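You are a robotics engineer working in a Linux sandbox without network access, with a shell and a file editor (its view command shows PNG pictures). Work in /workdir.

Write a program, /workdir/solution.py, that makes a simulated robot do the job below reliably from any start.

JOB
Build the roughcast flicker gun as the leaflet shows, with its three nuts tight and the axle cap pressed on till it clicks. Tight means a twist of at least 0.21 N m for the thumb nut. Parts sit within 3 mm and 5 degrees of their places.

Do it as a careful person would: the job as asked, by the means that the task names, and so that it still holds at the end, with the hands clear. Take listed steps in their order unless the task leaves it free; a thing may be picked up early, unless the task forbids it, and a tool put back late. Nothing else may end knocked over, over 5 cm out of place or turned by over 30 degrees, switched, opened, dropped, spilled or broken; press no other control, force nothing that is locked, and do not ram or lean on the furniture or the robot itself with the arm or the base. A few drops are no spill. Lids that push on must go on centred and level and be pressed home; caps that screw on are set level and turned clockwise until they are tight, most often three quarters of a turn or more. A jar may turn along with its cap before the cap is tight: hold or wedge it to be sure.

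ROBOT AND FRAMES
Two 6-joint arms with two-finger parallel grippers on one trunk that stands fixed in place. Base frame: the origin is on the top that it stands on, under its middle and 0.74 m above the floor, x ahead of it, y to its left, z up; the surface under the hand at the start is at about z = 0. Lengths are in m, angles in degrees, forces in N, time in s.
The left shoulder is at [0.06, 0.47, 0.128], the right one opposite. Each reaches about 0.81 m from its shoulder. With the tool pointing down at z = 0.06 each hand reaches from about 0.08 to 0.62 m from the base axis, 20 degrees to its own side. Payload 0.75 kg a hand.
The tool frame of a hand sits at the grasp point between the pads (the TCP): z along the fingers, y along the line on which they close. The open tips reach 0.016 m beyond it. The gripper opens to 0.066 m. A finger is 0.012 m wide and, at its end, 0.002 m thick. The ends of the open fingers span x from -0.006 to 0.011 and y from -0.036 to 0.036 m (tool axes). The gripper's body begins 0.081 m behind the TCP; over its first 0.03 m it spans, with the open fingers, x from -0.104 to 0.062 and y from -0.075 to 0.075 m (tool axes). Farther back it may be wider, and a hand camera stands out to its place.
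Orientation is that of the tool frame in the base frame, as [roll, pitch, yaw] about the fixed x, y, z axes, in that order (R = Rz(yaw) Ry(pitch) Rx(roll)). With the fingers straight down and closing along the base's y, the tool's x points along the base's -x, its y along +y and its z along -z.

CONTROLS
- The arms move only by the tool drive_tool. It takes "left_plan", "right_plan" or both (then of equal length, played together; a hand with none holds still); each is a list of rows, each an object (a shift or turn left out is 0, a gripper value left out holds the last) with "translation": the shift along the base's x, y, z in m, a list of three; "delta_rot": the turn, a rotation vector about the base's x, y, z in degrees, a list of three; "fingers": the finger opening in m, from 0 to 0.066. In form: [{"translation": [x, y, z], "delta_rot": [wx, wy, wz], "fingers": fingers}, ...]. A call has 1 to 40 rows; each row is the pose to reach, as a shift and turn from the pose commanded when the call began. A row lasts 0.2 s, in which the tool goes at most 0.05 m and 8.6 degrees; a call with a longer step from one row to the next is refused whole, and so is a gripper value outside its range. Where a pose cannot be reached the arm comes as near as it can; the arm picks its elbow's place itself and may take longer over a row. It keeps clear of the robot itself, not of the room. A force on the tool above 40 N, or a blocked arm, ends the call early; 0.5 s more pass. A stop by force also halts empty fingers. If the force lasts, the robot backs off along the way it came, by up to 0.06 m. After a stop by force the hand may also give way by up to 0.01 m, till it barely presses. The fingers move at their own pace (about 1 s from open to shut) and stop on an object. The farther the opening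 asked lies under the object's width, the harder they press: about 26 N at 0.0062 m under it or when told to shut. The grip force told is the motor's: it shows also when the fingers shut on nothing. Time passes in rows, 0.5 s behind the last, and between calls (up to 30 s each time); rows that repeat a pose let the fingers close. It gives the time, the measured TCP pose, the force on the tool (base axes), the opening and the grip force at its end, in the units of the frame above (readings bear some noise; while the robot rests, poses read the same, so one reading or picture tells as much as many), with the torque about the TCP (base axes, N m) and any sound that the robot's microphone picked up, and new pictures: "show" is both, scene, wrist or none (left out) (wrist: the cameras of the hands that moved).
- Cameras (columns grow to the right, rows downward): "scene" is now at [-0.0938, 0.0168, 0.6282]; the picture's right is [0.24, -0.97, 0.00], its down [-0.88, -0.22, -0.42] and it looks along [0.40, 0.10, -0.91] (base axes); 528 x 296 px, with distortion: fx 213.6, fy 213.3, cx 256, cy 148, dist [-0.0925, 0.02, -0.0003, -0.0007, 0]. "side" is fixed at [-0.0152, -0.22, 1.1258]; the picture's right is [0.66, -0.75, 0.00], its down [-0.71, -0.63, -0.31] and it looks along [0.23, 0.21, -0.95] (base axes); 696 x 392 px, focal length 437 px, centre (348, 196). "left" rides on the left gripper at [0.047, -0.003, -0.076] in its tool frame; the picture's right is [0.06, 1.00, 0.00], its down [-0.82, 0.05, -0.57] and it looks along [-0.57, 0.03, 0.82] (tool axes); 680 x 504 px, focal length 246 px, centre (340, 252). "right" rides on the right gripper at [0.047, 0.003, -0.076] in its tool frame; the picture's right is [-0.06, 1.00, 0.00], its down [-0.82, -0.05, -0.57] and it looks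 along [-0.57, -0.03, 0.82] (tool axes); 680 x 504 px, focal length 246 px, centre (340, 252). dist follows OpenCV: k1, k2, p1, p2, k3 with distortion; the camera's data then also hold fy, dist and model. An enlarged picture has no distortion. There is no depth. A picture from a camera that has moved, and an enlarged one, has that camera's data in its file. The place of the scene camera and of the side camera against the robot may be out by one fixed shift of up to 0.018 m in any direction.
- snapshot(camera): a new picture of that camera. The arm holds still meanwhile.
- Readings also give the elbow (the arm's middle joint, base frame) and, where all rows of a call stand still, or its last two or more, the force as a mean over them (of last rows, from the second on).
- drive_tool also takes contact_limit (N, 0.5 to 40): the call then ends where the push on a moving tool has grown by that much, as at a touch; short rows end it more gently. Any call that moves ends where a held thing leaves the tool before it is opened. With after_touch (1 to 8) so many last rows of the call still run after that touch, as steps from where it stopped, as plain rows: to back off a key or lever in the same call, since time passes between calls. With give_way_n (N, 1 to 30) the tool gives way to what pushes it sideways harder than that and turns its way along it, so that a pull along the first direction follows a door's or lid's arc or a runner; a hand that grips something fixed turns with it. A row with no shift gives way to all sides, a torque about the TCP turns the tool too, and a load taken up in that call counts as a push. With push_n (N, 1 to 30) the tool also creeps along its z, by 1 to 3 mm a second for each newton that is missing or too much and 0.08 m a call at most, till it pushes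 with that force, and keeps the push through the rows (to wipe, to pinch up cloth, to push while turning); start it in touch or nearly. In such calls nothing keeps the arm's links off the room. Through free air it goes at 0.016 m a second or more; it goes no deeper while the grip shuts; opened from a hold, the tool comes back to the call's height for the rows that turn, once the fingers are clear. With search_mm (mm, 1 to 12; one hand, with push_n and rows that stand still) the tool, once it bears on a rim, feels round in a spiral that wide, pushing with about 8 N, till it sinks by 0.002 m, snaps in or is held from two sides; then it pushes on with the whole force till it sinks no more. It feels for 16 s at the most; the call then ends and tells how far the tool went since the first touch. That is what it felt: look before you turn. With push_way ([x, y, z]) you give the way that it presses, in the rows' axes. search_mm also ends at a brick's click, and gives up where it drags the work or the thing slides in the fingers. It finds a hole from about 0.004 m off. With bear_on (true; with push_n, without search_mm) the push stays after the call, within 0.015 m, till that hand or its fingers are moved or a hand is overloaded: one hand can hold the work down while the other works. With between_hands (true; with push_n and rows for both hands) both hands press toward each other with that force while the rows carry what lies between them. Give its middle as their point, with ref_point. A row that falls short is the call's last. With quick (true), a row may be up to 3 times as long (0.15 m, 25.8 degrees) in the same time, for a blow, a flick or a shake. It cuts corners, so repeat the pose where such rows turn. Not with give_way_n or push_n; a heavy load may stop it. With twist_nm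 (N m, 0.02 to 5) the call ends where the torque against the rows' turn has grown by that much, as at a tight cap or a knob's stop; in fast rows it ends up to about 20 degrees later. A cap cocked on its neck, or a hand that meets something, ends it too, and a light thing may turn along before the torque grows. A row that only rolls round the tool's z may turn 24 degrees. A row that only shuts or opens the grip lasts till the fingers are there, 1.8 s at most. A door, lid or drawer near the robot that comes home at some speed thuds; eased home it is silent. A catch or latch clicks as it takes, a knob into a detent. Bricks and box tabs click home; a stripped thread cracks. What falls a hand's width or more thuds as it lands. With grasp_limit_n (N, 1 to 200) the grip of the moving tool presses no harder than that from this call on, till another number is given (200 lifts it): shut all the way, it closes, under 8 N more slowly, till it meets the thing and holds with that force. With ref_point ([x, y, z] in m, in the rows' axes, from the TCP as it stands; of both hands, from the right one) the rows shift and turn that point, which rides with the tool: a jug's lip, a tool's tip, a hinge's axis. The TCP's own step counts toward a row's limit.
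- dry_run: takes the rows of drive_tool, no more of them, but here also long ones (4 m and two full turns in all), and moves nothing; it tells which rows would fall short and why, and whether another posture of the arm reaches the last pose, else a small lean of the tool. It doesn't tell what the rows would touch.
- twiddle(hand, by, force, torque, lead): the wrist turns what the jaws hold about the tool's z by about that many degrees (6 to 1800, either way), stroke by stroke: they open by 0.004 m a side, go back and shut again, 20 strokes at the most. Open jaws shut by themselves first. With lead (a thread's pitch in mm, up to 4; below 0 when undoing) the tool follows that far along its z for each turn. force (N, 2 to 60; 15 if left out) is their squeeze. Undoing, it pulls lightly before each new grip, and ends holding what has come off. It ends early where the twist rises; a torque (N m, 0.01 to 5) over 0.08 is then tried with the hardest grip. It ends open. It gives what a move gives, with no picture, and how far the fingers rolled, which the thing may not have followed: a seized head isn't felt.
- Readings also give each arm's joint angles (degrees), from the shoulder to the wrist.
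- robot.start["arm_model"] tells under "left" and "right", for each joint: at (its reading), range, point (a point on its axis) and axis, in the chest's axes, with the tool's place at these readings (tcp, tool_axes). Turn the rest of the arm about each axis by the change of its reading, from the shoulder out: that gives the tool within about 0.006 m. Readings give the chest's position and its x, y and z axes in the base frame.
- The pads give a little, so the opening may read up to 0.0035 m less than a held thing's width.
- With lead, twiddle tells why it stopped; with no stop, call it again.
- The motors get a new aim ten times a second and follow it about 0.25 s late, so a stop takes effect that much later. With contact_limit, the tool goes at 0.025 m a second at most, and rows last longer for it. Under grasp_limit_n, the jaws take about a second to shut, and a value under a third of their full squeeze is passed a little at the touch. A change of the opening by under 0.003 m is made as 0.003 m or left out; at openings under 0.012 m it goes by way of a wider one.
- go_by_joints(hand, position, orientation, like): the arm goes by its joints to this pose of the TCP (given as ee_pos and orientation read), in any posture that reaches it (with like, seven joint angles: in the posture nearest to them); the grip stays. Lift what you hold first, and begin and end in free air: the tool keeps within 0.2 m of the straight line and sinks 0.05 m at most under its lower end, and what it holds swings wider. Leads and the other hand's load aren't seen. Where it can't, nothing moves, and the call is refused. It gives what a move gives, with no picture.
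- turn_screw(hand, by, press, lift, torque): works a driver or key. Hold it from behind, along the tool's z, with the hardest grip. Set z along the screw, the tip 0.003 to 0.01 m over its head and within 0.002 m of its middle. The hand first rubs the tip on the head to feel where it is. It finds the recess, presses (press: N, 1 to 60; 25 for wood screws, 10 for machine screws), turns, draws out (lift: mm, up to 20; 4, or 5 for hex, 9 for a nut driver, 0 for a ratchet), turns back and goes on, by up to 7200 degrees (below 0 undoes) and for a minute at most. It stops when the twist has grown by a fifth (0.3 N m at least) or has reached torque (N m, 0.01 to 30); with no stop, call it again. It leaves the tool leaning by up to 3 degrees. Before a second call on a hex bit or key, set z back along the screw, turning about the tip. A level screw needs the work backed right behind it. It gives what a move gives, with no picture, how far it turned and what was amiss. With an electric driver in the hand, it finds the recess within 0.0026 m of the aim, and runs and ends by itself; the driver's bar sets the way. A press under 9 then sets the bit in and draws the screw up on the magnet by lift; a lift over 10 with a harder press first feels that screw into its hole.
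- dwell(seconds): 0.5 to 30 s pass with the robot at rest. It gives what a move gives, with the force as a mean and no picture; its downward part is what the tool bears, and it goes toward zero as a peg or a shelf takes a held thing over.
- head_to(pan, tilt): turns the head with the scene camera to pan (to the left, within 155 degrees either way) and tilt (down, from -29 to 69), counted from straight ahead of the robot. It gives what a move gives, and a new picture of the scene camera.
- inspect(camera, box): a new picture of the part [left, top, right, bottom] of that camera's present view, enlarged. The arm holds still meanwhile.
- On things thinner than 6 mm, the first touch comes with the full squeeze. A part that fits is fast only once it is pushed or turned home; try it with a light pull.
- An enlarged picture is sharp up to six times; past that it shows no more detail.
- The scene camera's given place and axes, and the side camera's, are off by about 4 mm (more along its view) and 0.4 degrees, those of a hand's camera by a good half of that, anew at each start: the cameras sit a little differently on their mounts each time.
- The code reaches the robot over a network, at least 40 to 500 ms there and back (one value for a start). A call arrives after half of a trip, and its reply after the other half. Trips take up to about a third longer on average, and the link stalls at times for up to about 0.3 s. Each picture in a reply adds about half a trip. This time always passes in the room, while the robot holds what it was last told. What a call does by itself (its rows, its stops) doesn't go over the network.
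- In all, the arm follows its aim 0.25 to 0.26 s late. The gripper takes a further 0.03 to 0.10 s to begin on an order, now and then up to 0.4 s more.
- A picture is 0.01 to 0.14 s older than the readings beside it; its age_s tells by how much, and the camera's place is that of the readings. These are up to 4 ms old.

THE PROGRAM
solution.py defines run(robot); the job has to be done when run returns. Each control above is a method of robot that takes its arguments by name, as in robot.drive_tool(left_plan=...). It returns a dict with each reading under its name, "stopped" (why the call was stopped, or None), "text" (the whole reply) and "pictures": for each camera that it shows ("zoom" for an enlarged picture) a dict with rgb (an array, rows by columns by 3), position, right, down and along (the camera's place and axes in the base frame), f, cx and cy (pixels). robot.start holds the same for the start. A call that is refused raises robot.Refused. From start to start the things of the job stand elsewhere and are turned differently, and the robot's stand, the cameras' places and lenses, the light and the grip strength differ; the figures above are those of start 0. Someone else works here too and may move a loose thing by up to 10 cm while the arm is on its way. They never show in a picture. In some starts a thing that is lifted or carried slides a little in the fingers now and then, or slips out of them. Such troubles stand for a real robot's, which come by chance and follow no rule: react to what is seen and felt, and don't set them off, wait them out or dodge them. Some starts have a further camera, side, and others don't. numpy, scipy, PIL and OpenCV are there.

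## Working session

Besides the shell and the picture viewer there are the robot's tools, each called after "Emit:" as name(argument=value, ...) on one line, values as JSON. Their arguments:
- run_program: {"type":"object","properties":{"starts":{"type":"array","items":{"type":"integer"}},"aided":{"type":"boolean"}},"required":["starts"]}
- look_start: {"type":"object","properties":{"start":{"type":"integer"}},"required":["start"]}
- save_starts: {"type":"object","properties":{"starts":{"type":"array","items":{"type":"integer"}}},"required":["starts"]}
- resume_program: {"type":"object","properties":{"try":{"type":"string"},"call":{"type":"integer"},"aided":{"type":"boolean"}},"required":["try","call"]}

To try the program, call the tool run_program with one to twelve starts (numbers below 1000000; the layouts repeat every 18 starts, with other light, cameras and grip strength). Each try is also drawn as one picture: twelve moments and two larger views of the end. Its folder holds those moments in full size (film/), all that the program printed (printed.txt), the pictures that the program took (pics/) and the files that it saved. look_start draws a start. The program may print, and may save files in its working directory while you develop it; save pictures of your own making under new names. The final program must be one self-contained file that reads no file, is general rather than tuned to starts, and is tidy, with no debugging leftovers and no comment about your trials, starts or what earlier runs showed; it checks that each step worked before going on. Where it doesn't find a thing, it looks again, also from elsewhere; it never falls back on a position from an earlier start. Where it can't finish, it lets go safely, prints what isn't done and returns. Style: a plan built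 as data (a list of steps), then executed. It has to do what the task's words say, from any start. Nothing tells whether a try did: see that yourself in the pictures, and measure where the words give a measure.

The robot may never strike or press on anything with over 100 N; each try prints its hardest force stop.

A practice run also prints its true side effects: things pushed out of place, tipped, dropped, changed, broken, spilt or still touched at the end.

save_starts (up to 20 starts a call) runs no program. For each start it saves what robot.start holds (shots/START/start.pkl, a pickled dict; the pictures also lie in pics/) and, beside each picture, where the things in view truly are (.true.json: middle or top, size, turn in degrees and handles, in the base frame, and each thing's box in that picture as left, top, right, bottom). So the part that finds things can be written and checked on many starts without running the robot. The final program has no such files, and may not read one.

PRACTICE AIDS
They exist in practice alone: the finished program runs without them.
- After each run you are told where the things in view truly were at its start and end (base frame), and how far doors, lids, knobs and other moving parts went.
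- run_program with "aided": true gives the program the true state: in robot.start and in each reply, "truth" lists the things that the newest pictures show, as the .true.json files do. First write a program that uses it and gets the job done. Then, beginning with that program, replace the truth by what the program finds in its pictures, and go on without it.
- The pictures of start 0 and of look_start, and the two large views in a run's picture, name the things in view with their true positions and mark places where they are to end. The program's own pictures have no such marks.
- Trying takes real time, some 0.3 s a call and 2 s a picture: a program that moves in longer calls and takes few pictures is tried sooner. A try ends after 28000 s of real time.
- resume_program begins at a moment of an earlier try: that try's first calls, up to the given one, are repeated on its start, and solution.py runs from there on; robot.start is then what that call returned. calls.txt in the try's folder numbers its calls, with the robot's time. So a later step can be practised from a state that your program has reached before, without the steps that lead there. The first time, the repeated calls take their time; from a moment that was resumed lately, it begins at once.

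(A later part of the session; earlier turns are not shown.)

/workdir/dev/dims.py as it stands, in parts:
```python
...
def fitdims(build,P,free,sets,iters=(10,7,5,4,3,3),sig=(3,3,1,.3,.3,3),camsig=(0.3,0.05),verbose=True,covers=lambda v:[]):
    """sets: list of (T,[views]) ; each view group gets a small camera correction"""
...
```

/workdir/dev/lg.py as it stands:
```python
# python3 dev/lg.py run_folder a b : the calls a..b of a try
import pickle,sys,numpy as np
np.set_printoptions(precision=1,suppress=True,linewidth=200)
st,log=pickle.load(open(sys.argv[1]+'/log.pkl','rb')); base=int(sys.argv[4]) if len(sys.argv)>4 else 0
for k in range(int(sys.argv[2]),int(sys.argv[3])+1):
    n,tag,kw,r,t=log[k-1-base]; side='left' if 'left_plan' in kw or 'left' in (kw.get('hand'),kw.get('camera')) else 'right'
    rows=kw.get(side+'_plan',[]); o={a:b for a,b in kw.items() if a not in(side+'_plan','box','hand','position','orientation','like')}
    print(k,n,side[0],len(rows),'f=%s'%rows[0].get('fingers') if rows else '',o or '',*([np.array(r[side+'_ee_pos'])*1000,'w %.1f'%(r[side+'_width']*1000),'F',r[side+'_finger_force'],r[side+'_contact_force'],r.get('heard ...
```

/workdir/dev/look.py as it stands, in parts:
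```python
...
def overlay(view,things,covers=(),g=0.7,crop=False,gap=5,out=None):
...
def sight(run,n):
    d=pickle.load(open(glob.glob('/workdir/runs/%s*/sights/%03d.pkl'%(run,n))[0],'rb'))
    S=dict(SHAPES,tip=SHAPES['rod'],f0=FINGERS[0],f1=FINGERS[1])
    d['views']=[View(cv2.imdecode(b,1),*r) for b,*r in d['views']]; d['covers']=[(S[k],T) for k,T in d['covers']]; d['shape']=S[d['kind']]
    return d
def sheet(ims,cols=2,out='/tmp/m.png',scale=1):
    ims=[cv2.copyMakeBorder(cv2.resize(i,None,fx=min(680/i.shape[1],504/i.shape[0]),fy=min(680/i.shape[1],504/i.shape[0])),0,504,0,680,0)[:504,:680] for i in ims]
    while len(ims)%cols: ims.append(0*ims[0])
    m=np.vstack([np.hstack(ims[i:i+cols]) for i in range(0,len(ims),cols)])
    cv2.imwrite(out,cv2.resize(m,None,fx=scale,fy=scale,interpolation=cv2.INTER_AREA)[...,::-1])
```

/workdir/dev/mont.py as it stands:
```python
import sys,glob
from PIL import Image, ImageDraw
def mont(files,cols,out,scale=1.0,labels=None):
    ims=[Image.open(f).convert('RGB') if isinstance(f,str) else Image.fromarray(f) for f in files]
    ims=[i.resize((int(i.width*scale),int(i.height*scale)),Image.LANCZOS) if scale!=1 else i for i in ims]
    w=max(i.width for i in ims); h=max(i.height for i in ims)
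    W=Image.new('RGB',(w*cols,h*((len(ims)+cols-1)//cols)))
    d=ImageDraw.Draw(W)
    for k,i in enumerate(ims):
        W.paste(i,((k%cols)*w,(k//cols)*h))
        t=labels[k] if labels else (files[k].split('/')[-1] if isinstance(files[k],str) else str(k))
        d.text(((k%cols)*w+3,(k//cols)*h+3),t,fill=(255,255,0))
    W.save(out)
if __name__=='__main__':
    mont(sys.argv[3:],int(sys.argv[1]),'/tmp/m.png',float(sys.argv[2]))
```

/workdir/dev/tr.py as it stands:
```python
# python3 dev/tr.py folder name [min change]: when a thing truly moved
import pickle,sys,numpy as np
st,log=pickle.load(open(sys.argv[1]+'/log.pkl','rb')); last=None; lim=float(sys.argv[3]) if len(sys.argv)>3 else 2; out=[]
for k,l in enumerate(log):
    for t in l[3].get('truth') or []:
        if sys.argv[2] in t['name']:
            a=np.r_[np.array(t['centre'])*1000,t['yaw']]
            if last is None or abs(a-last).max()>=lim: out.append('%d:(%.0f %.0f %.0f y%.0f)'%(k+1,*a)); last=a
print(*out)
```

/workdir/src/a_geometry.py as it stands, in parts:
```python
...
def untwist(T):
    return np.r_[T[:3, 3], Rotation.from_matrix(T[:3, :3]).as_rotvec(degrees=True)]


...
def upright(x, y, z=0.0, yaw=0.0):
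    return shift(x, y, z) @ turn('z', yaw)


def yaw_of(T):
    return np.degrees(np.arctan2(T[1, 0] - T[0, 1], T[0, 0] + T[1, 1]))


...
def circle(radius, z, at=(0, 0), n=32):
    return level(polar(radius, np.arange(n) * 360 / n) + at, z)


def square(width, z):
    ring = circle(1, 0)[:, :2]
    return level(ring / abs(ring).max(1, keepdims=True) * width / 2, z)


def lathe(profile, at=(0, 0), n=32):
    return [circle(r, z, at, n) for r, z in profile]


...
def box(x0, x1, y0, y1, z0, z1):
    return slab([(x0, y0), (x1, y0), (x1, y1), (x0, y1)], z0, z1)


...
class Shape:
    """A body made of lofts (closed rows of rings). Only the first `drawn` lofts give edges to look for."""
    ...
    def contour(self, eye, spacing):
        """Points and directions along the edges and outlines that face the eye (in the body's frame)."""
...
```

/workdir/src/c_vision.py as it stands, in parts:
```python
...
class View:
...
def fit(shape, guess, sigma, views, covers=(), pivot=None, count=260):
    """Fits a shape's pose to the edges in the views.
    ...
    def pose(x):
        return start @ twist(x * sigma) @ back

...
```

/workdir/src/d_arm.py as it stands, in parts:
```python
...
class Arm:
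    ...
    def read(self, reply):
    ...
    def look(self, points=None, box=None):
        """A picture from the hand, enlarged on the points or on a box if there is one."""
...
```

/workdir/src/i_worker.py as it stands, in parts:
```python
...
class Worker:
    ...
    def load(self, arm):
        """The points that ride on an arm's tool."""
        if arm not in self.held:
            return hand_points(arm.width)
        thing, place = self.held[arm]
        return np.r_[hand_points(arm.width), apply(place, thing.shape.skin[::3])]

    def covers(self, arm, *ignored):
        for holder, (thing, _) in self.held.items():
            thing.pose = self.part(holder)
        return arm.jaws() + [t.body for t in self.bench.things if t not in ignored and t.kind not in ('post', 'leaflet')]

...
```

View /tmp/m.png

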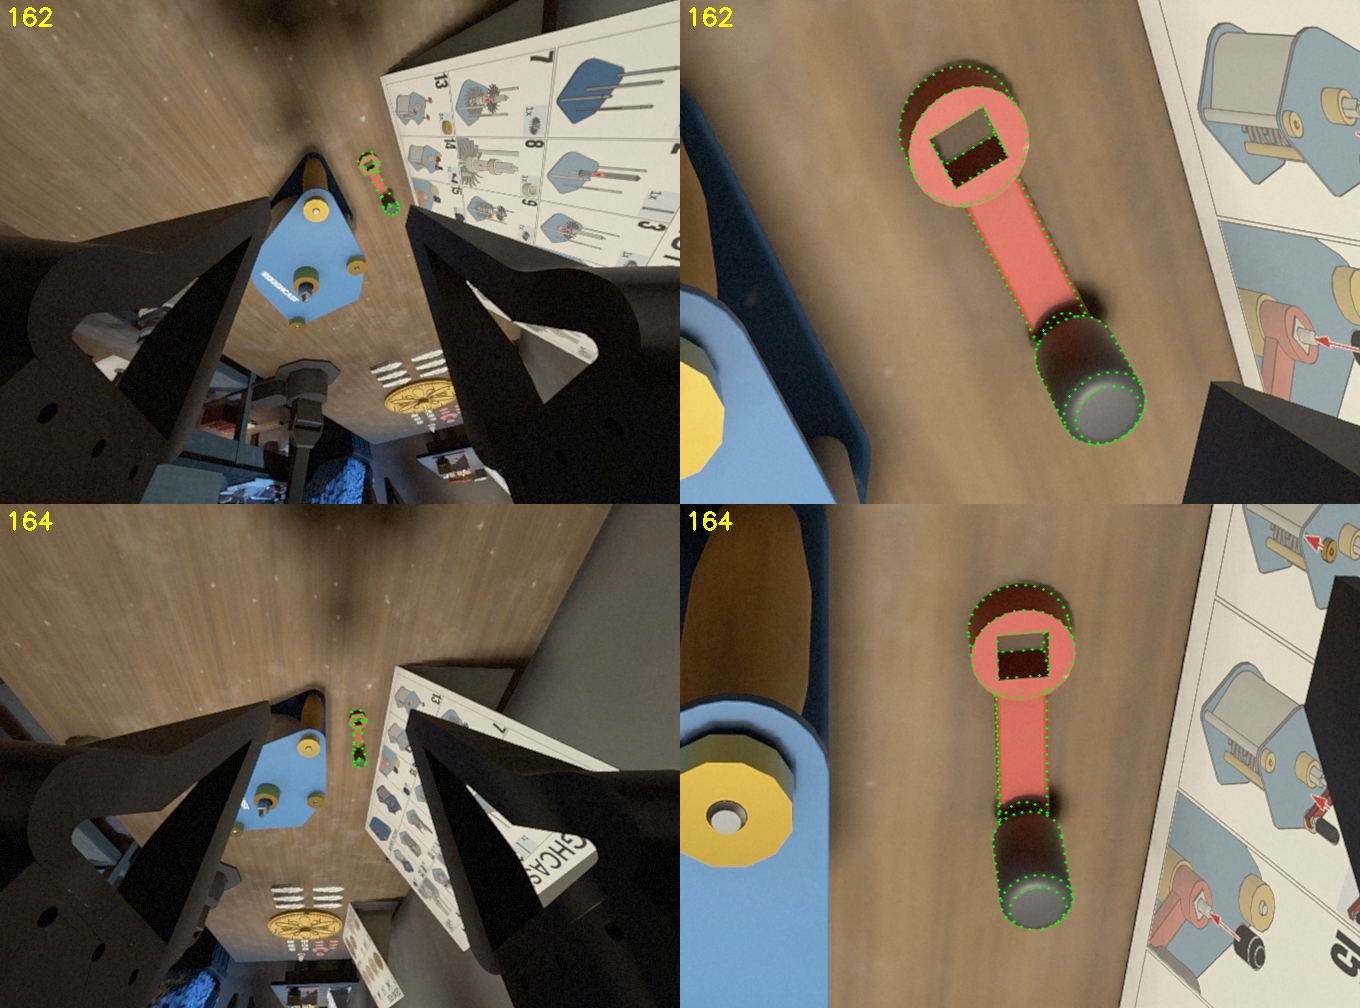

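```bash
cd /workdir && cat > /tmp/c1.py <<'E'
exec(open('/workdir/dev/look.py').read())
ims=[]
for run,n in (('029_start18',133),('029_start18',137),('029_start23',124),('029_start21',None),('029_start22',None)):
    if n is None:
        l=[x for x in open('/workdir/runs/%s/trace.txt'%run) if 'sight#' in x and ' crank ' in x]
        print(*[x[:130] for x in l],sep='\n'); n=int(l[0].split('#')[1].split()[0])
    d=sight(run,n); T=upright(*d['pose'][:2,3],0,yaw_of(d['pose']))
    f=fit(d['shape'],T,(4,4,0.01,0.01,0.01,3),d['views'],d['covers'])
    print(run,n,untwist(f.pose),f.merit, 'cam',d['views'][1].pose[:3,3]-T[:3,3])
    ims.append(overlay(d['views'][1],[(d['shape'],f.pose)],d['covers'],gap=7,crop=True))
sheet(ims[:4],2)
E
python3 /tmp/c1.py; sed -n 1,40p dev/dims.py
```

```text
029_start18 133 [438.38  39.67   0.     0.     0.   -85.29] 0.7861849241657837 cam [ 51.82  55.42 126.73]
029_start18 137 [452.82  25.7    0.     0.     0.   -92.55] 0.7313385545674709 cam [ -6.49 -88.42 114.9 ]
029_start23 124 [484.25 114.03   0.    -0.     0.   -90.  ] 0.8316851356795668 cam [ 55.59  55.21 124.46]
71 149s sight#2 crank <497.3 58.0 4.3 y-98.0 t1.5> d [-1.1 -2.   4.3 -1.1  1.   1.1] m 0.61/0.57 seen 0.77

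77 155s sight#3 crank <495.7 59.8 49.4 y-97.4 t2.4> d [ 0.5  0.1 -0.4 -0.2  0.3  0.5] m 0.65/0.53 seen 0.43

80 168s sight#4 crank <158.7 -1.6 27.9 y-40.4 t0.7> d [ 0.4  0.2 -0.5 -0.2 -0.5 -0.6] m 0.60/0.52 seen 0.43

86 177s sight#5 crank <157.9 -1.7 4.4 y-40.2 t1.4> d [-0.5 -2.7  4.4 -1.   0.9 -0.3] m 0.63/0.61 seen 0.79

1597 2556s sight#280 crank <158.4 -0.4 3.8 y-40.4 t1.0> d [-0.4  1.3 -0.6  1.   0.1 -0.3] m 0.59/0.48 seen 0.99

1603 2563s sight#281 crank <159.6 0.6 54.6 y-41.0 t1.8> d [-0.3  1.2 -0.3  0.4  1.  -0.7] m 0.58/0.48 seen 0.95

1607 2569s sight#283 crank <323.0 22.3 191.8 y-79.0 t0.4> d [ 0.3 -0.2 -0.3 -0.1 -0.1  0. ] m 0.60/0.50 seen 1.00

1616 2579s sight#285 crank <337.9 28.9 146.3 y-79.3 t3.1> d [-0.3  0.4  3.3  0.1  3.1  0.2] m 0.52/0.33 seen 0.94

029_start21 2 [498.79  56.56   0.     0.    -0.   -98.59] 0.8331053386349351 cam [-34.94  45.16 137.09]
886 1410s sight#137 crank <489.3 -26.6 3.7 y-94.9 t0.5> d [ 1.7 -1.2  3.7 -0.5 -0.2  1. ] m 0.69/0.67 seen 0.80

893 1419s sight#138 crank <490.4 -28.5 53.4 y-96.6 t1.7> d [ 0.6  2.6  0.1  1.9 -0.4 -1.5] m 0.58/0.51 seen 0.79

897 1425s sight#140 crank <303.0 38.0 192.8 y-90.9 t0.3> d [-0.1 -0.1  0.1 -0.4  0.1 -0.3] m 0.60/0.57 seen 0.78

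907 1437s sight#142 crank <339.9 32.9 148.7 y-91.7 t3.5> d [ 1.2 -0.2  5.7  0.4  3.5  0.7] m 0.66/0.57 seen 0.69

029_start22 137 [489.52 -24.37   0.    -0.     0.   -93.65] 0.9043100874556612 cam [ -8.85 -76.15 128.38]
exec(open('/workdir/dev/look.py').read())
def fitdims(build,P,free,sets,iters=(10,7,5,4,3,3),sig=(3,3,1,.3,.3,3),camsig=(0.3,0.05),verbose=True,covers=lambda v:[]):
    """sets: list of (T,[views]) ; each view group gets a small camera correction"""
    P=dict(P); P0=dict(P); Ts=[s[0].copy() for s in sets]; T0=[T.copy() for T in Ts]
    groups={}
    for _,vs in sets:
        for v in vs: groups.setdefault(tuple(np.round(v.pose[:3,3]/8).astype(int)),len(groups))
    cam=np.zeros((len(groups),6)); nP=len(free); n=nP+6*len(sets)+6*len(groups)
    sg=np.r_[[2.]*nP,np.tile(sig,len(sets)),np.tile([camsig[0]]*3+[camsig[1]]*3,len(groups))]
    for span in iters:
        sh=build(P); alt=[build({**P,k:P[k]+0.02}) for k in free]
        for s in alt:
            if s.ends.shape!=sh.ends.shape:
                dd,ii=cKDTree(s.ends.reshape(-1,6)).query(sh.ends.reshape(-1,6)); s.ends=np.where(dd[:,None,None]<0.2,s.ends[ii],sh.ends)
        J=[];PL=[];W=[];outv=[]
        for si,(_,vs) in enumerate(sets):
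            T=Ts[si]
            for v0 in vs:
                gi=groups[tuple(np.round(v0.pose[:3,3]/8).astype(int))]
                v=v0.moved(v0.pose@twist(cam[gi])@inv(v0.pose)); outv.append((v,T))
                pts,ways=v.contour(sh,T,covers(v),4)
                if len(pts)<5: continue
                a,d=sh.ends[:,0],sh.ends[:,1]-sh.ends[:,0]
                t=np.clip(((pts[:,None]-a)*d).sum(2)/(d*d).sum(1),0,1); dist=norm(a+t[...,None]*d-pts[:,None],axis=2); k=dist.argmin(1); t=t[np.arange(len(k)),k][:,None]
                uv,nm=v.normals(T,pts,ways); j=np.zeros((len(pts),n))
                for i,s in enumerate(alt):
                    assert s.ends.shape==sh.ends.shape,free[i]
                    j[:,i]=((v.project(apply(T,s.ends[k,0]*(1-t)+s.ends[k,1]*t))-uv)*nm).sum(1)/0.02
                for i,e in enumerate(np.eye(6)*0.01):
                    j[:,nP+6*si+i]=((v.project(apply(T@twist(e),pts))-uv)*nm).sum(1)/0.01
                    j[:,nP+6*len(sets)+6*gi+i]=((View(v.rgb,v.pose@twist(e),v.f,v.cx,v.cy).project(apply(T,pts))-uv)*nm).sum(1)/0.01
                pl,w=v.peaks(uv,nm,span); J.append(j);PL.append(pl);W.append(w)
        J=np.concatenate(J)*sg;PL=np.concatenate(PL);W=np.concatenate(W); ix=np.arange(len(J))
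        x=np.r_[[P[k]-P0[k] for k in free],np.concatenate([untwist(inv(a)@b) for a,b in zip(T0,Ts)]),cam.ravel()]/sg; d=np.zeros(n)
        for width in np.geomspace(span/2,max(span/5,0.7),5):
            miss=PL-(J@d)[:,None]; w=W*np.exp(-.5*(miss/width)**2); k=w.argmax(1); w,miss=w[ix,k]*0.2/width**2,miss[ix,k]
            H=J.T*w@J+np.eye(n); d+=np.linalg.solve(H,J.T@(w*miss)-x-d)
        d*=sg
        for i,k in enumerate(free): P[k]+=d[i]
        for si in range(len(sets)): Ts[si]=Ts[si]@twist(d[nP+6*si:][:6])
```

View /tmp/m.png

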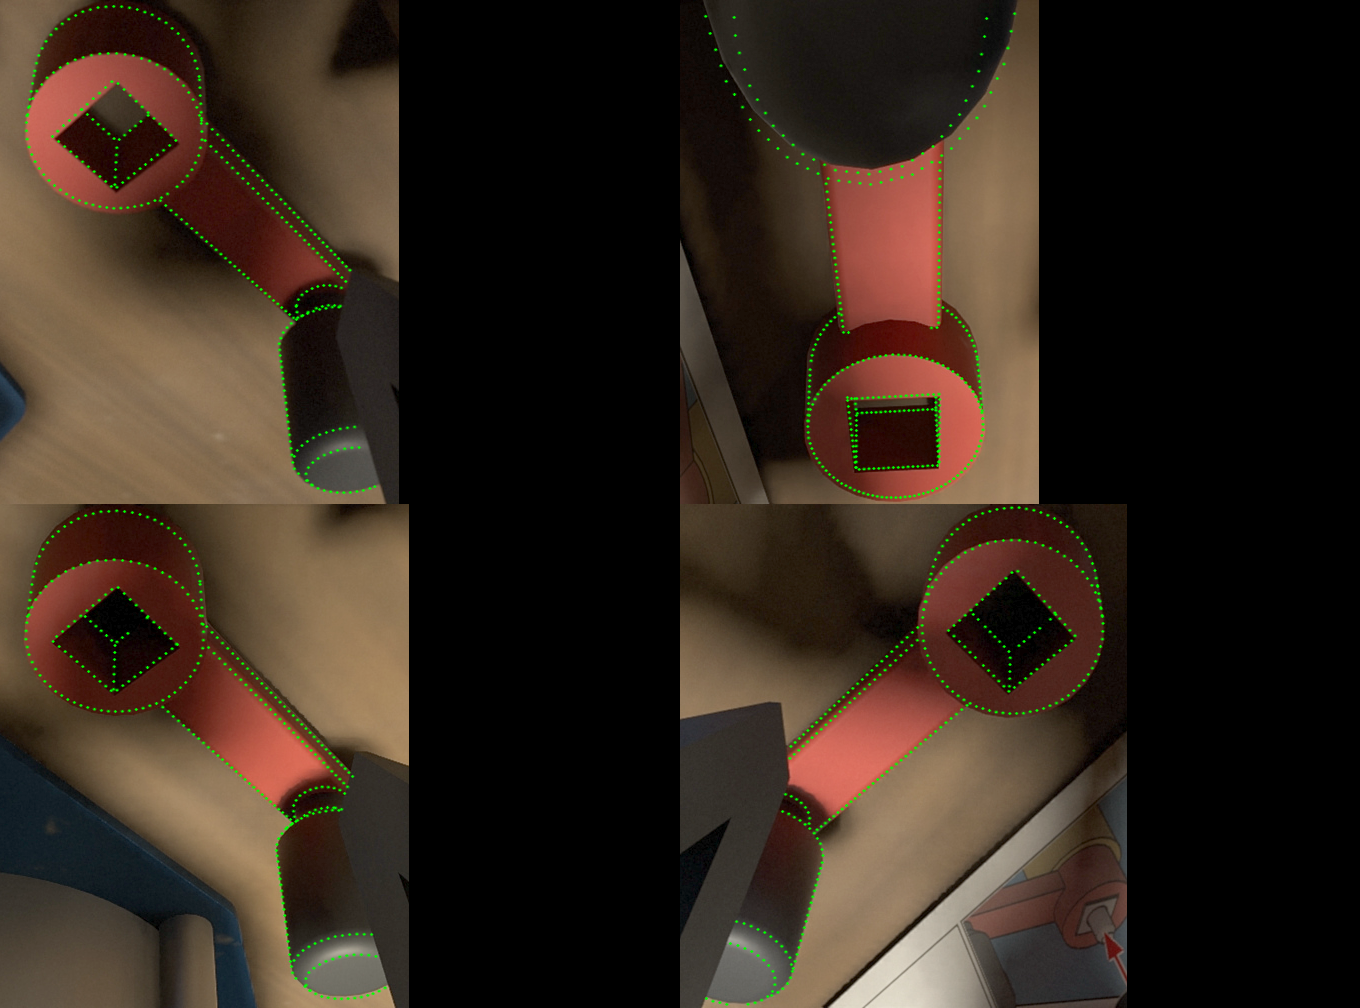

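```bash
cd /workdir && sed -n 40,94p dev/dims.py | cut -c1-200 | head -30; grep -h "shut" runs/029_start2[123]/trace.txt | awk '{print $4}' | tr '\n' ' '
```

```text
        for si in range(len(sets)): Ts[si]=Ts[si]@twist(d[nP+6*si:][:6])
        cam+=d[nP+6*len(sets):].reshape(-1,6)
    sd=np.sqrt(np.diag(inv(H)))*sg
    if verbose:
        print({k:'%.2f±%.2f'%(P[k],sd[i]) for i,k in enumerate(free)})
        for T in Ts: print(' pose',T[:3,3],'yaw %.2f tilt %.2f'%(yaw_of(T),tilt_of(T)))
        print(' cam',abs(cam).max(0))
    return P,Ts,build(P),outv
def rounded(corners,n=24):
    pts=np.concatenate([circle(r,0,at,n)[:,:2] for at,r in corners]); return pts[ConvexHull(pts).vertices]
def outline(P):
    o=[]
    for at,r,a0,a1 in (((P['Ax'],P['Ay']),P['rA'],90,195),((0,0),P['r0'],210,255),((P['Cx'],P['Cy']),P['rC'],270,360),((P['Ex'],P['Ey']),P['rE'],0,60),((P['Bx'],P['By']),P['rB'],60,90)):
        o+=list(polar(r,np.arange(a0,a1+1,15))+at)
    return np.array(o)
def frame(P):
    L=[slab(outline(P),0,P['t']),lathe([(0,P['t']),(P['ra'],P['t']),(P['ra'],P['ha']-P['ca']),(P['ta'],P['ha']),(0,P['ha'])],n=16)]
    for k in 'ABC': L.append(lathe([(0,P['t']),(P['rr'],P['t']),(P['rr'],P['hr']-P['cr']),(P['tr'],P['hr']),(0,P['hr'])],(P[k+'x'],P[k+'y']),16))
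    L.append(lathe([(0,P['t']),(P['rd'],P['t']),(P['rd'],P['hd']-P['cd']),(P['td'],P['hd']),(0,P['hd'])],(P['Dx'],P['Dy']),16))
    return Shape(L)
PF=dict(Ax=-85,Ay=75,Bx=19.15,By=71.48,Cx=80,Cy=-73,Dx=59.2,Dy=12.2,Ex=80,Ey=30,rA=20,rB=14,rC=14,rE=14,r0=75,t=3,ra=4,ha=169,ca=2,ta=2.6,rr=4,hr=131,cr=1.5,tr=3,rd=3,hd=110,cd=1.5,td=2)
def plate(P):
    return Shape([slab(outline(P),0,P['t']),tube(P['ro'],P['ri'],P['t'],P['hb'],n=24)]+[lathe([(P['rh']+.5,P['t']+.01),(P['rh'],P['t']+.02),(P['rh'],0),(P['rh']+.5,0)],(P[k+'x'],P[k+'y']),16) for k in
PF.update(t=4,ra=4,ha=169.5,ca=2.5,ta=2.55,hr=137.6,cr=2.5,tr=3.05,hd=115.5,cd=4,td=1.55,r0=76,rE=14,Dx=58.7,Dy=12.5)
def wheel(P):
    rr=np.array([16,22.8,29.6,36.4,43.2,50]); L=[[square(P['w'],0),circle(P['r'],0),circle(P['r'],P['h']),square(P['w'],P['h'])]]
    for k in range(20): L.append(strip(polar(np.r_[rr[:-1],P['R']],18*k+np.array([P['a%d'%i] for i in range(6)])),P['th'],P['z0'],P['z1']))
    return Shape(L)
PW=dict(w=14.8,r=16,h=18,R=49.6,a0=9,a1=10,a2=12.3,a3=15.5,a4=19.3,a5=23.6,th=1.6,z0=0.3,z1=8)
def spacer(P): return Shape([tube(P['ro'],P['ri'],0,P['h'],n=24)])
29.10 13.50 30.80 30.80 30.00 30.80 30.00 30.00 28.70 30.80 30.80 31.20 28.30 30.80 28.30 30.00 27.60 12.70 2.90 35.70 25.80 25.80 27.00 28.70 18.40 13.60 31.10 28.80 0.00 0.00 29.90 29.00 30.10 28.50 30.10 29.90 12.90 3.20 34.50 25.10 25.10 25.10 28.10 13.50 30.20 28.80 30.70 28.50 30.00 28.80 30.00 29.50 12.70 2.70 35.70 27.00 25.00 26.00 29.00 18.70 
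```

```bash
cd /workdir && cat > /tmp/c2.py <<'E'
src=open('/workdir/dev/dims.py').read().split('def rounded')[0]
exec(src.replace("v.contour(sh,T,covers(v),4)","v.contour(sh,T,v0.cov,4)"))
def crank(P):
    return Shape([[square(P['w'],0),circle(P['r'],0),circle(P['r'],P['h']),square(P['w'],P['h'])],box(13,73,-P['b'],P['b'],0,P['t']),
        lathe([(0,P['t']),(6,P['t']),(6,P['k0']-5),(P['rk'],P['k0']),(P['rk'],P['k1']),(P['rt'],P['top']),(0,P['top'])],(P['L'],0),20)])
P=dict(w=14.8,r=15,h=15,b=7.5,t=7,k0=17,rk=10.8,k1=47,rt=8.5,top=50,L=66)
sets=[]
for run,n in (('029_start18',133),('029_start18',137),('029_start23',124),('029_start21',2),('029_start21',5),('029_start21',280),('029_start22',137)):
    d=sight(run,n); T=upright(*d['pose'][:2,3],0,yaw_of(d['pose']))
    f=fit(d['shape'],T,(4,4,0.01,0.01,0.01,3),d['views'],d['covers'])
    for v in d['views']: v.cov=d['covers']
    sets.append((f.pose,d['views'][1:]))
P,Ts,sh,ov=fitdims(crank,P,['w','r','h','b','t','k0','rk','k1','rt','L'],sets,iters=(14,10,7,5,4,3,3),sig=(3,3,0.5,.2,.2,3))
sheet([overlay(v,[(sh,T)],v0.cov,gap=7,crop=True) for (v,T),v0 in zip(ov,[s[1][0] for s in sets])][:6],3,scale=0.7)
E
python3 /tmp/c2.py
```

```text
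{'w': '14.90±0.03', 'r': '15.05±0.03', 'h': '15.98±0.05', 'b': '7.83±0.02', 't': '7.30±0.09', 'k0': '18.83±0.14', 'rk': '10.91±0.04', 'k1': '45.93±0.20', 'rt': '9.46±0.05', 'L': '65.48±0.15'}
 pose [439.15  39.85  -0.13] yaw -85.68 tilt 0.10
 pose [452.93  24.74  -0.18] yaw -92.80 tilt 0.14
 pose [484.99 114.44  -0.22] yaw -90.08 tilt 0.17
 pose [498.34  56.72  -0.26] yaw -98.50 tilt 0.13
 pose [159.33  -1.56  -0.48] yaw -40.46 tilt 0.14
 pose [159.32  -1.67  -0.63] yaw -40.27 tilt 0.14
 pose [489.52 -25.29  -0.05] yaw -94.73 tilt 0.12
 cam [0.01 0.16 0.16 0.01 0.01 0.01]
```

View /tmp/m.png

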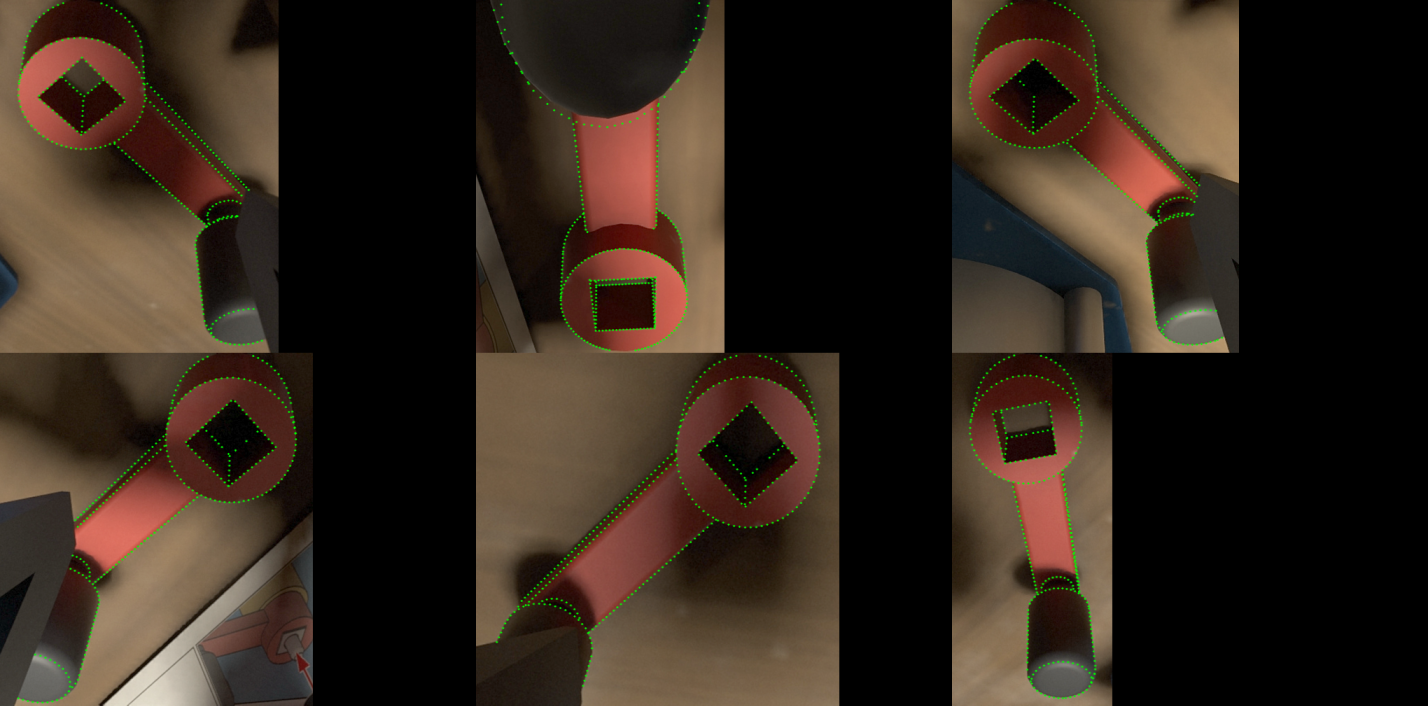

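```bash
cd /workdir && python3 dev/tr.py runs/029_start22 cap; python3 - <<'E'
import pickle,numpy as np,cv2
st,log=pickle.load(open('/workdir/runs/029_start22/log.pkl','rb'))
print([(t['name'],np.round(np.array(t['centre'])*1000).astype(int).tolist()) for t in st['truth']])
d=pickle.load(open('/workdir/runs/029_start22/sights/001_survey.pkl','rb'))
im=cv2.imdecode(d['view'][0],1)
cv2.imwrite('/tmp/m.png',cv2.resize((255*(im/255.)**0.7).astype(np.uint8)[...,::-1],None,fx=0.9,fy=0.9))
E
grep -n "second wheel" -A8 runs/029_start22/trace.txt | cut -c1-200 | head -40; python3 dev/lg.py runs/029_start22 186 197
```

```text
[('flicker gun frame', [343, 41, 85]), ('square shaft', [315, 460, 92]), ('spring comb wheel', [265, 220, 9]), ('nylon spacer', [284, -311, 6]), ('spring comb wheel', [204, 359, 9]), ('nylon spacer', [429, -371, 6]), ('spring comb wheel', [245, -151, 9]), ('nylon spacer', [603, -287, 6]), ('spring comb wheel', [172, -273, 9]), ('flicker bar', [380, 460, 70]), ('wooden carrying handle', [573, 292, 56]), ('curved hood', [425, -237, 56]), ('upper side plate', [439, 290, 13]), ('crank', [485, -55, 25]), ('thumb nut', [176, 94, 7]), ('thumb nut', [155, 37, 7])]
86:185 326s == second wheel left 1.60 <203.4 356.8 0.0 y55.4 t0.0> <-0.5 -0.3 27.6 y-150.0 t170.0> -180 30.00
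87-190 338s sight#26 wheel <202.7 357.3 0.6 y58.8 t0.2> d [-0.   0.8  0.6 -0.1  0.1  3.5] m 0.79/0.71 seen 0.96
88-193 342s at grip [ -1.68   1.69 -15.85] [ -1.55   1.48 -15.67  -0.13   0.06   0.14]
89-194 344s shut 0.00 [ -2.12   0.59 -14.76   0.03  -0.23   0.33]
90:195 345s TROUBLE second wheel the fingers did not close on the wheel
91-208 351s survey#27 gone new missing ['spacer']
92:208 351s == second wheel left 1.58 <202.7 357.3 0.6 y58.8 t0.2> <-0.5 -0.3 27.6 y-150.0 t170.0> -180 30.00
93-212 363s sight#28 wheel <203.1 357.1 0.9 y59.0 t0.2> d [ 0.  -0.4  0.3 -0.1  0.   0.2] m 0.80/0.73 seen 1.00
94-215 368s at grip [ -2.85  -1.55 -18.12] [ -2.47  -1.07 -17.18   0.22  -0.49   0.5 ]
95-216 370s shut 0.00 [ -2.21  -1.88 -16.41   0.18  -0.19   0.41]
96:217 371s TROUBLE second wheel the fingers did not close on the wheel
97-231 378s survey#29 gone new missing ['spacer']
98:231 378s == second wheel left 1.77 <203.1 357.1 0.9 y59.0 t0.2> <-0.6 0.0 27.6 y180.0 t170.0> -180 30.00
99-235 390s sight#30 wheel <203.0 357.5 0.5 y59.1 t0.1> d [ 0.3  0.2 -0.4  0.1 -0.   0. ] m 0.78/0.71 seen 1.04
100-237 393s at grip [-1.97 -1.57  2.47] [-1.97 -1.57  2.47 -0.01 -0.12  0.43]
101-238 395s shut 29.90 [-2.39 -1.85  2.95  0.11 -0.11  0.53]
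102-241 397s sight#31 wheel <201.9 358.3 50.5 y58.7 t0.5> d [-0.   2.1 -0.7 -0.2  0.5  0.1] m 0.70/0.59 seen 0.97
103-241 397s in hand 29.90 [-0.1   2.21 -0.82 -0.15  0.49  0.05]
104-242 397s sight#32 frame <339.7 33.4 -0.0 y-92.7 t0.0> d [-2.3 -0.1 -0.  -0.   0.   0.1] m 0.87/0.85 seen 0.86
105-245 404s sight#33 wheel <274.2 -3.4 189.2 y85.3 t0.7> d [-0.1 -0.1 -0.3  0.1 -0.5 -0.4] m 0.66/0.58 seen 0.95
106-245 404s in hand 29.90 [-0.11 -0.05 -0.45  0.15 -0.51 -0.42]
--
112:254 419s seated second wheel (0.79 0.14) 1.02
113-254 419s STATE s5 254
114-261 432s survey#36 gone new missing ['spacer']
115-261 432s search spacer left <257.9 478.8 214.4 y55.4 t170.3>
116-268 445s survey#37 gone new (spacer <430.9 -372.1 0.0 y0.0 t0.0>) missing ['spacer']
117-268 445s search spacer right <260.6 -480.0 214.7 y-52.2 t169.9>
118-268 445s == second spacer right 1.90 <430.9 -372.1 0.0 y0.0 t0.0> <0.7 -1.2 20.6 y120.0 t160.0> 15 12.00
119-273 458s sight#38 spacer <431.8 -372.8 0.6 y0.0 t0.0> d [ 0.9 -0.7  0.6  0.   0.   0. ] m 0.85/0.80 seen 1.00
120-275 462s at grip [-0.17 -0.64  2.  ] [-0.17 -0.64  2.   -0.04 -0.35 -0.05]
186 drive_tool r 20 f=None  [ 263.4 -363.7  308.7] w 41.6 F 0.0 [3.4, 2.3, 2.5]  
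187 drive_tool l 1 f=0.058  [267.4 373.7 308.5] w 58.2 F 0.0 [1.0, -0.2, -0.3]  
188 drive_tool l 14 f=None  [206.1 362.6  73.9] w 58.2 F 0.1 [2.7, -1.0, 1.2]  
189 snapshot l 0  {'camera': 'left'}
190 inspect l 0  {'camera': 'left'}
191 drive_tool l 3 f=None  [205.8 360.   46.4] w 58.2 F 0.1 [1.0, 0.6, 2.5]  
192 drive_tool l 4 f=None  [205.8 358.5  44.2] w 58.2 F 0.1 [0.5, -0.2, 2.5]  
193 drive_tool l 2 f=None  [205.6 358.6  44. ] w 58.2 F 0.0 [1.0, 0.6, 3.1]  
194 drive_tool l 1 f=0.0  [204.7 357.9  43.2] w 0.0 F 23.8 [0.4, -0.4, 1.1]  
195 drive_tool l 1 f=0.052  [204.5 358.8  43.2] w 52.2 F 0.0 [2.0, -0.4, 0.9]  
196 drive_tool l 8 f=None  [208.9 363.1 134.3] w 52.2 F 0.2 [16.2, -6.8, -7.7]  
197 drive_tool l 13 f=None  [273.8 371.8 334.5] w 52.2 F 0.0 [-3.1, 1.3, -4.5]  
```

View /tmp/m.png

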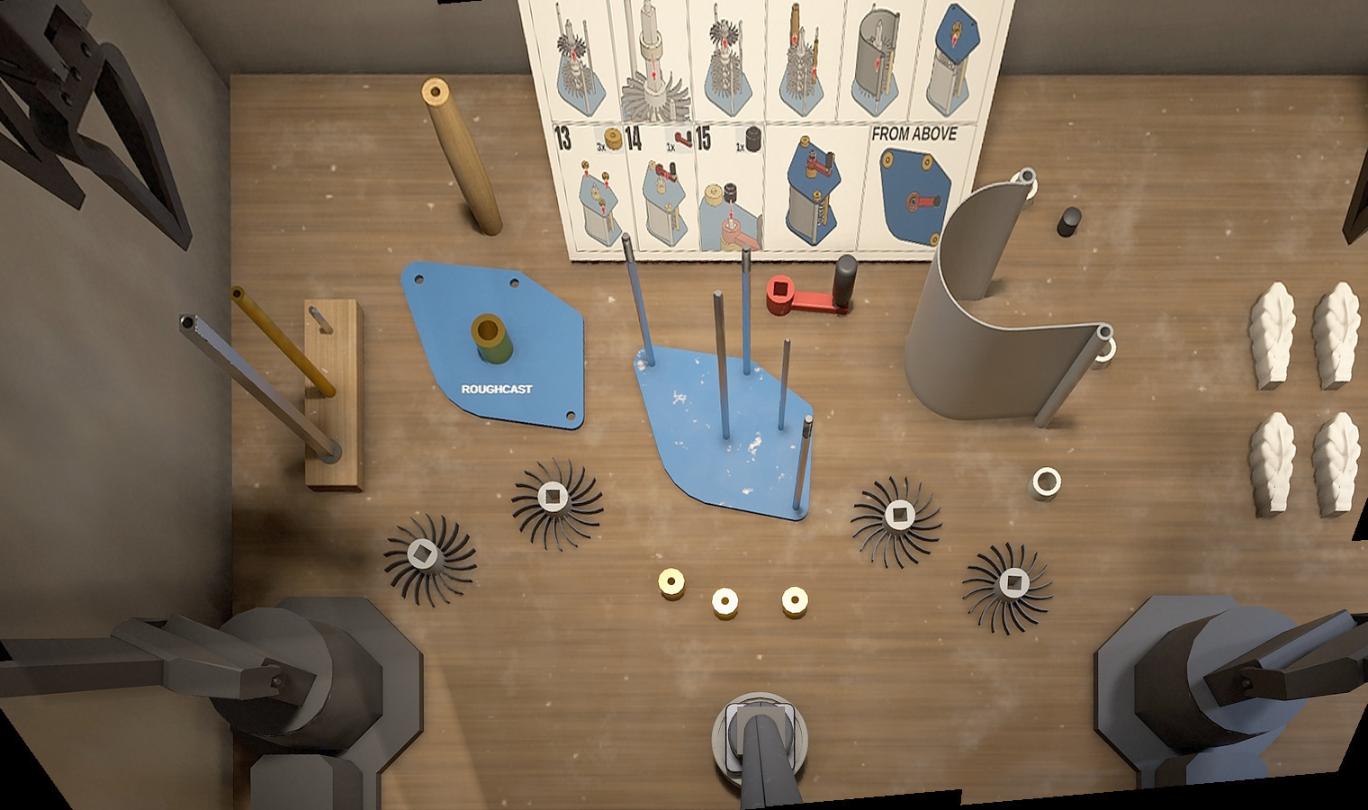

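```bash
cd /workdir && python3 - <<'E'
import pickle,numpy as np,glob,re,collections
st,log=pickle.load(open('/workdir/runs/029_start22/log.pkl','rb'))
r=log[191][3]; print(r.keys()); print([l for l in r['text'].split('\n') if not re.match(r'(left|right)_|truth|time_s|chest|head',l)][:6])
c=collections.Counter()
for f in sorted(glob.glob('/workdir/runs/029_*/log.pkl')):
    st,log=pickle.load(open(f,'rb'))
    for k,l in enumerate(log):
        for x in l[3].get('text','').split('\n'):
            if 'short' in x or 'reach' in x or 'itself' in x: print(f[-10:-8],k+1,x[:230])
E
```

```text
dict_keys(['stopped', 'text', 'time_s', 'left_ee_pos', 'left_orientation', 'left_contact_force', 'left_ft_torque', 'left_width', 'left_finger_force', 'left_joint angles', 'left_elbow', 'left hand out of reach, approached as far as the arm can', 'right_ee_pos', 'right_orientation', 'right_contact_force', 'right_ft_torque', 'right_width', 'right_finger_force', 'right_joint angles', 'right_elbow', "left joints allow a turn about the tool's z of", 'chest position', 'chest axes', 'head pan, tilt', 'truth'])
["left hand out of reach, approached as far as the arm can: row 1 (row 1: the arm would meet the robot's body; short by 0.004 m and 1.0 degrees)", "left joints allow a turn about the tool's z of: [100.0, -250.0]"]
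18 688 left hand out of reach, approached as far as the arm can: row 10 (row 10: joint 4, 5 at its end (1 is at the shoulder); short by 0.009 m and 1.0 degrees)
18 701 left hand out of reach, approached as far as the arm can: row 1 (row 1: joint 4, 5 at its end (1 is at the shoulder); short by 0.02 m and 2.0 degrees)
18 708 left hand out of reach, approached as far as the arm can: row 2 (row 2: joint 4 at its end (1 is at the shoulder); short by 0.02 m and 4.0 degrees)
18 711 left hand out of reach, approached as far as the arm can: row 2 (row 2: joint 4, 5 at its end (1 is at the shoulder); short by 0.016 m and 2.0 degrees)
18 713 left hand out of reach, approached as far as the arm can: row 5 (row 5: joint 4, 5, 6 at its end (1 is at the shoulder); short by 0.002 m and 3.0 degrees)
18 716 left hand out of reach, approached as far as the arm can: row 7 (row 7: joint 4, 5, 6 at its end (1 is at the shoulder); short by 0.001 m and 4.0 degrees)
18 734 left hand out of reach, approached as far as the arm can: row 1 (row 1: joint 4, 6 at its end (1 is at the shoulder); short by 0.001 m and 23.0 degrees)
19 645 left hand out of reach, approached as far as the arm can: row 1 (row 1: joint 4, 6 at its end (1 is at the shoulder); short by 0.0 m and 4.0 degrees)
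19 647 left hand out of reach, approached as far as the arm can: row 1 (row 1: joint 4, 6 at its end (1 is at the shoulder); short by 0.001 m and 4.0 degrees)
19 648 left hand out of reach, approached as far as the arm can: row 1 (row 1: joint 4, 6 at its end (1 is at the shoulder); short by 0.001 m and 4.0 degrees)
19 649 left hand out of reach, approached as far as the arm can: row 1 (row 1: joint 4, 6 at its end (1 is at the shoulder); short by 0.001 m and 4.0 degrees)
19 655 left hand out of reach, approached as far as the arm can: row 2 (row 2: joint 4 at its end (1 is at the shoulder); short by 0.01 m and 3.0 degrees)
19 659 left hand out of reach, approached as far as the arm can: row 5 (row 5: joint 4, 5, 6 at its end (1 is at the shoulder); short by 0.001 m and 4.0 degrees)
19 660 left hand out of reach, approached as far as the arm can: row 1 (row 1: joint 4, 5, 6 at its end (1 is at the shoulder); short by 0.001 m and 8.0 degrees)
19 663 left hand out of reach, approached as far as the arm can: row 7 (row 7: joint 4, 5, 6 at its end (1 is at the shoulder); short by 0.001 m and 3.0 degrees)
19 664 left hand out of reach, approached as far as the arm can: row 21 (row 21: joint 4, 5 at its end (1 is at the shoulder); short by 0.016 m and 3.0 degrees)
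19 681 left hand out of reach, approached as far as the arm can: row 1 (row 1: joint 4, 6 at its end (1 is at the shoulder); short by 0.001 m and 21.0 degrees)
19 688 left hand out of reach, approached as far as the arm can: row 1 (row 1: joint 4, 5 at its end (1 is at the shoulder); short by 0.004 m and 7.0 degrees)
19 690 left hand out of reach, approached as far as the arm can: row 5 (row 5: joint 4 at its end (1 is at the shoulder); short by 0.008 m and 5.0 degrees)
19 704 left hand out of reach, approached as far as the arm can: row 5 (row 5: joint 4 at its end (1 is at the shoulder); short by 0.018 m and 2.0 degrees)
19 708 left hand out of reach, approached as far as the arm can: row 1 (row 1: joint 4 at its end (1 is at the shoulder); short by 0.001 m and 5.0 degrees)
19 715 left hand out of reach, approached as far as the arm can: row 2 (row 2: the arm is stretched; short by 0.014 m and 5.0 degrees)
19 716 left hand out of reach, approached as far as the arm can: row 8 (row 8: joint 5 at its end (1 is at the shoulder); short by 0.017 m and 5.0 degrees)
19 729 left hand out of reach, approached as far as the arm can: row 1 (row 1: joint 5 at its end (1 is at the shoulder); short by 0.019 m and 2.0 degrees)
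19 734 left hand out of reach, approached as far as the arm can: row 10 (row 10: joint 5 at its end (1 is at the shoulder); short by 0.016 m and 6.0 degrees)
19 735 left hand out of reach, approached as far as the arm can: row 2 (row 2: joint 5 at its end (1 is at the shoulder); short by 0.015 m and 5.0 degrees)
19 736 left hand out of reach, approached as far as the arm can: row 2 (row 2: joint 5 at its end (1 is at the shoulder); short by 0.009 m and 3.0 degrees)
19 749 left hand out of reach, approached as far as the arm can: row 1 (row 1: joint 5 at its end (1 is at the shoulder); short by 0.018 m and 1.0 degrees)
19 754 left hand out of reach, approached as far as the arm can: row 6 (row 6: joint 5 at its end (1 is at the shoulder); short by 0.008 m and 3.0 degrees)
19 755 left hand out of reach, approached as far as the arm can: row 1 (row 1: joint 5 at its end (1 is at the shoulder); short by 0.006 m and 2.0 degrees)
19 756 left hand out of reach, approached as far as the arm can: row 1 (row 1: joint 5 at its end (1 is at the shoulder); short by 0.012 m and 4.0 degrees)
19 769 left hand out of reach, approached as far as the arm can: row 1 (row 1: joint 5 at its end (1 is at the shoulder); short by 0.019 m and 1.0 degrees)
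19 774 left hand out of reach, approached as far as the arm can: row 6 (row 6: joint 5 at its end (1 is at the shoulder); short by 0.007 m and 3.0 degrees)
19 775 left hand out of reach, approached as far as the arm can: row 1 (row 1: joint 5 at its end (1 is at the shoulder); short by 0.009 m and 3.0 degrees)
20 806 left hand out of reach, approached as far as the arm can: row 6 (row 6: joint 4, 6 at its end (1 is at the shoulder); short by 0.0 m and 20.0 degrees)
20 822 left hand out of reach, approached as far as the arm can: row 14 (row 14: joint 4 at its end (1 is at the shoulder); short by 0.018 m and 4.0 degrees)
20 920 left hand out of reach, approached as far as the arm can: row 5 (row 5: joint 4, 5 at its end (1 is at the shoulder); short by 0.021 m and 5.0 degrees)
20 923 left hand out of reach, approached as far as the arm can: row 1 (row 1: joint 4, 5 at its end (1 is at the shoulder); short by 0.021 m and 3.0 degrees)
20 924 left hand out of reach, approached as far as the arm can: row 7 (row 7: joint 4, 5 at its end (1 is at the shoulder); short by 0.007 m and 4.0 degrees)
20 937 left hand out of reach, approached as far as the arm can: row 2 (row 2: joint 4, 5 at its end (1 is at the shoulder); short by 0.012 m and 2.0 degrees)
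20 945 left hand out of reach, approached as far as the arm can: row 3 (row 3: joint 4 at its end (1 is at the shoulder); short by 0.014 m and 4.0 degrees)
20 946 left hand out of reach, approached as far as the arm can: row 6 (row 6: joint 4, 5 at its end (1 is at the shoulder); short by 0.01 m and 3.0 degrees)
20 959 left hand out of reach, approached as far as the arm can: row 11 (row 11: joint 5 at its end (1 is at the shoulder); short by 0.012 m and 2.0 degrees)
20 967 left hand out of reach, approached as far as the arm can: row 6 (row 6: joint 4, 5 at its end (1 is at the shoulder); short by 0.015 m and 2.0 degrees)
20 968 left hand out of reach, approached as far as the arm can: row 5 (row 5: joint 4, 5 at its end (1 is at the shoulder); short by 0.017 m and 5.0 degrees)
20 981 left hand out of reach, approached as far as the arm can: row 1 (row 1: joint 4, 5 at its end (1 is at the shoulder); short by 0.009 m and 3.0 degrees)
20 989 left hand out of reach, approached as far as the arm can: row 3 (row 3: joint 4, 5 at its end (1 is at the shoulder); short by 0.006 m and 3.0 degrees)
20 990 left hand out of reach, approached as far as the arm can: row 7 (row 7: joint 4, 5 at its end (1 is at the shoulder); short by 0.019 m and 4.0 degrees)
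20 1003 left hand out of reach, approached as far as the arm can: row 2 (row 2: joint 4, 5 at its end (1 is at the shoulder); short by 0.011 m and 3.0 degrees)
20 1011 left hand out of reach, approached as far as the arm can: row 4 (row 4: joint 4, 5 at its end (1 is at the shoulder); short by 0.015 m and 5.0 degrees)
20 1012 left hand out of reach, approached as far as the arm can: row 2 (row 2: joint 4, 5 at its end (1 is at the shoulder); short by 0.021 m and 3.0 degrees)
20 1025 left hand out of reach, approached as far as the arm can: row 2 (row 2: joint 4, 5 at its end (1 is at the shoulder); short by 0.012 m and 3.0 degrees)
22 192 left hand out of reach, approached as far as the arm can: row 1 (row 1: the arm would meet the robot's body; short by 0.004 m and 1.0 degrees)
22 193 left hand out of reach, approached as far as the arm can: row 1 (row 1: the arm would meet the robot's body; short by 0.007 m and 0.0 degrees)
22 215 left hand out of reach, approached as far as the arm can: row 1 (row 1: the arm would meet the robot's body; short by 0.007 m and 1.0 degrees)
```

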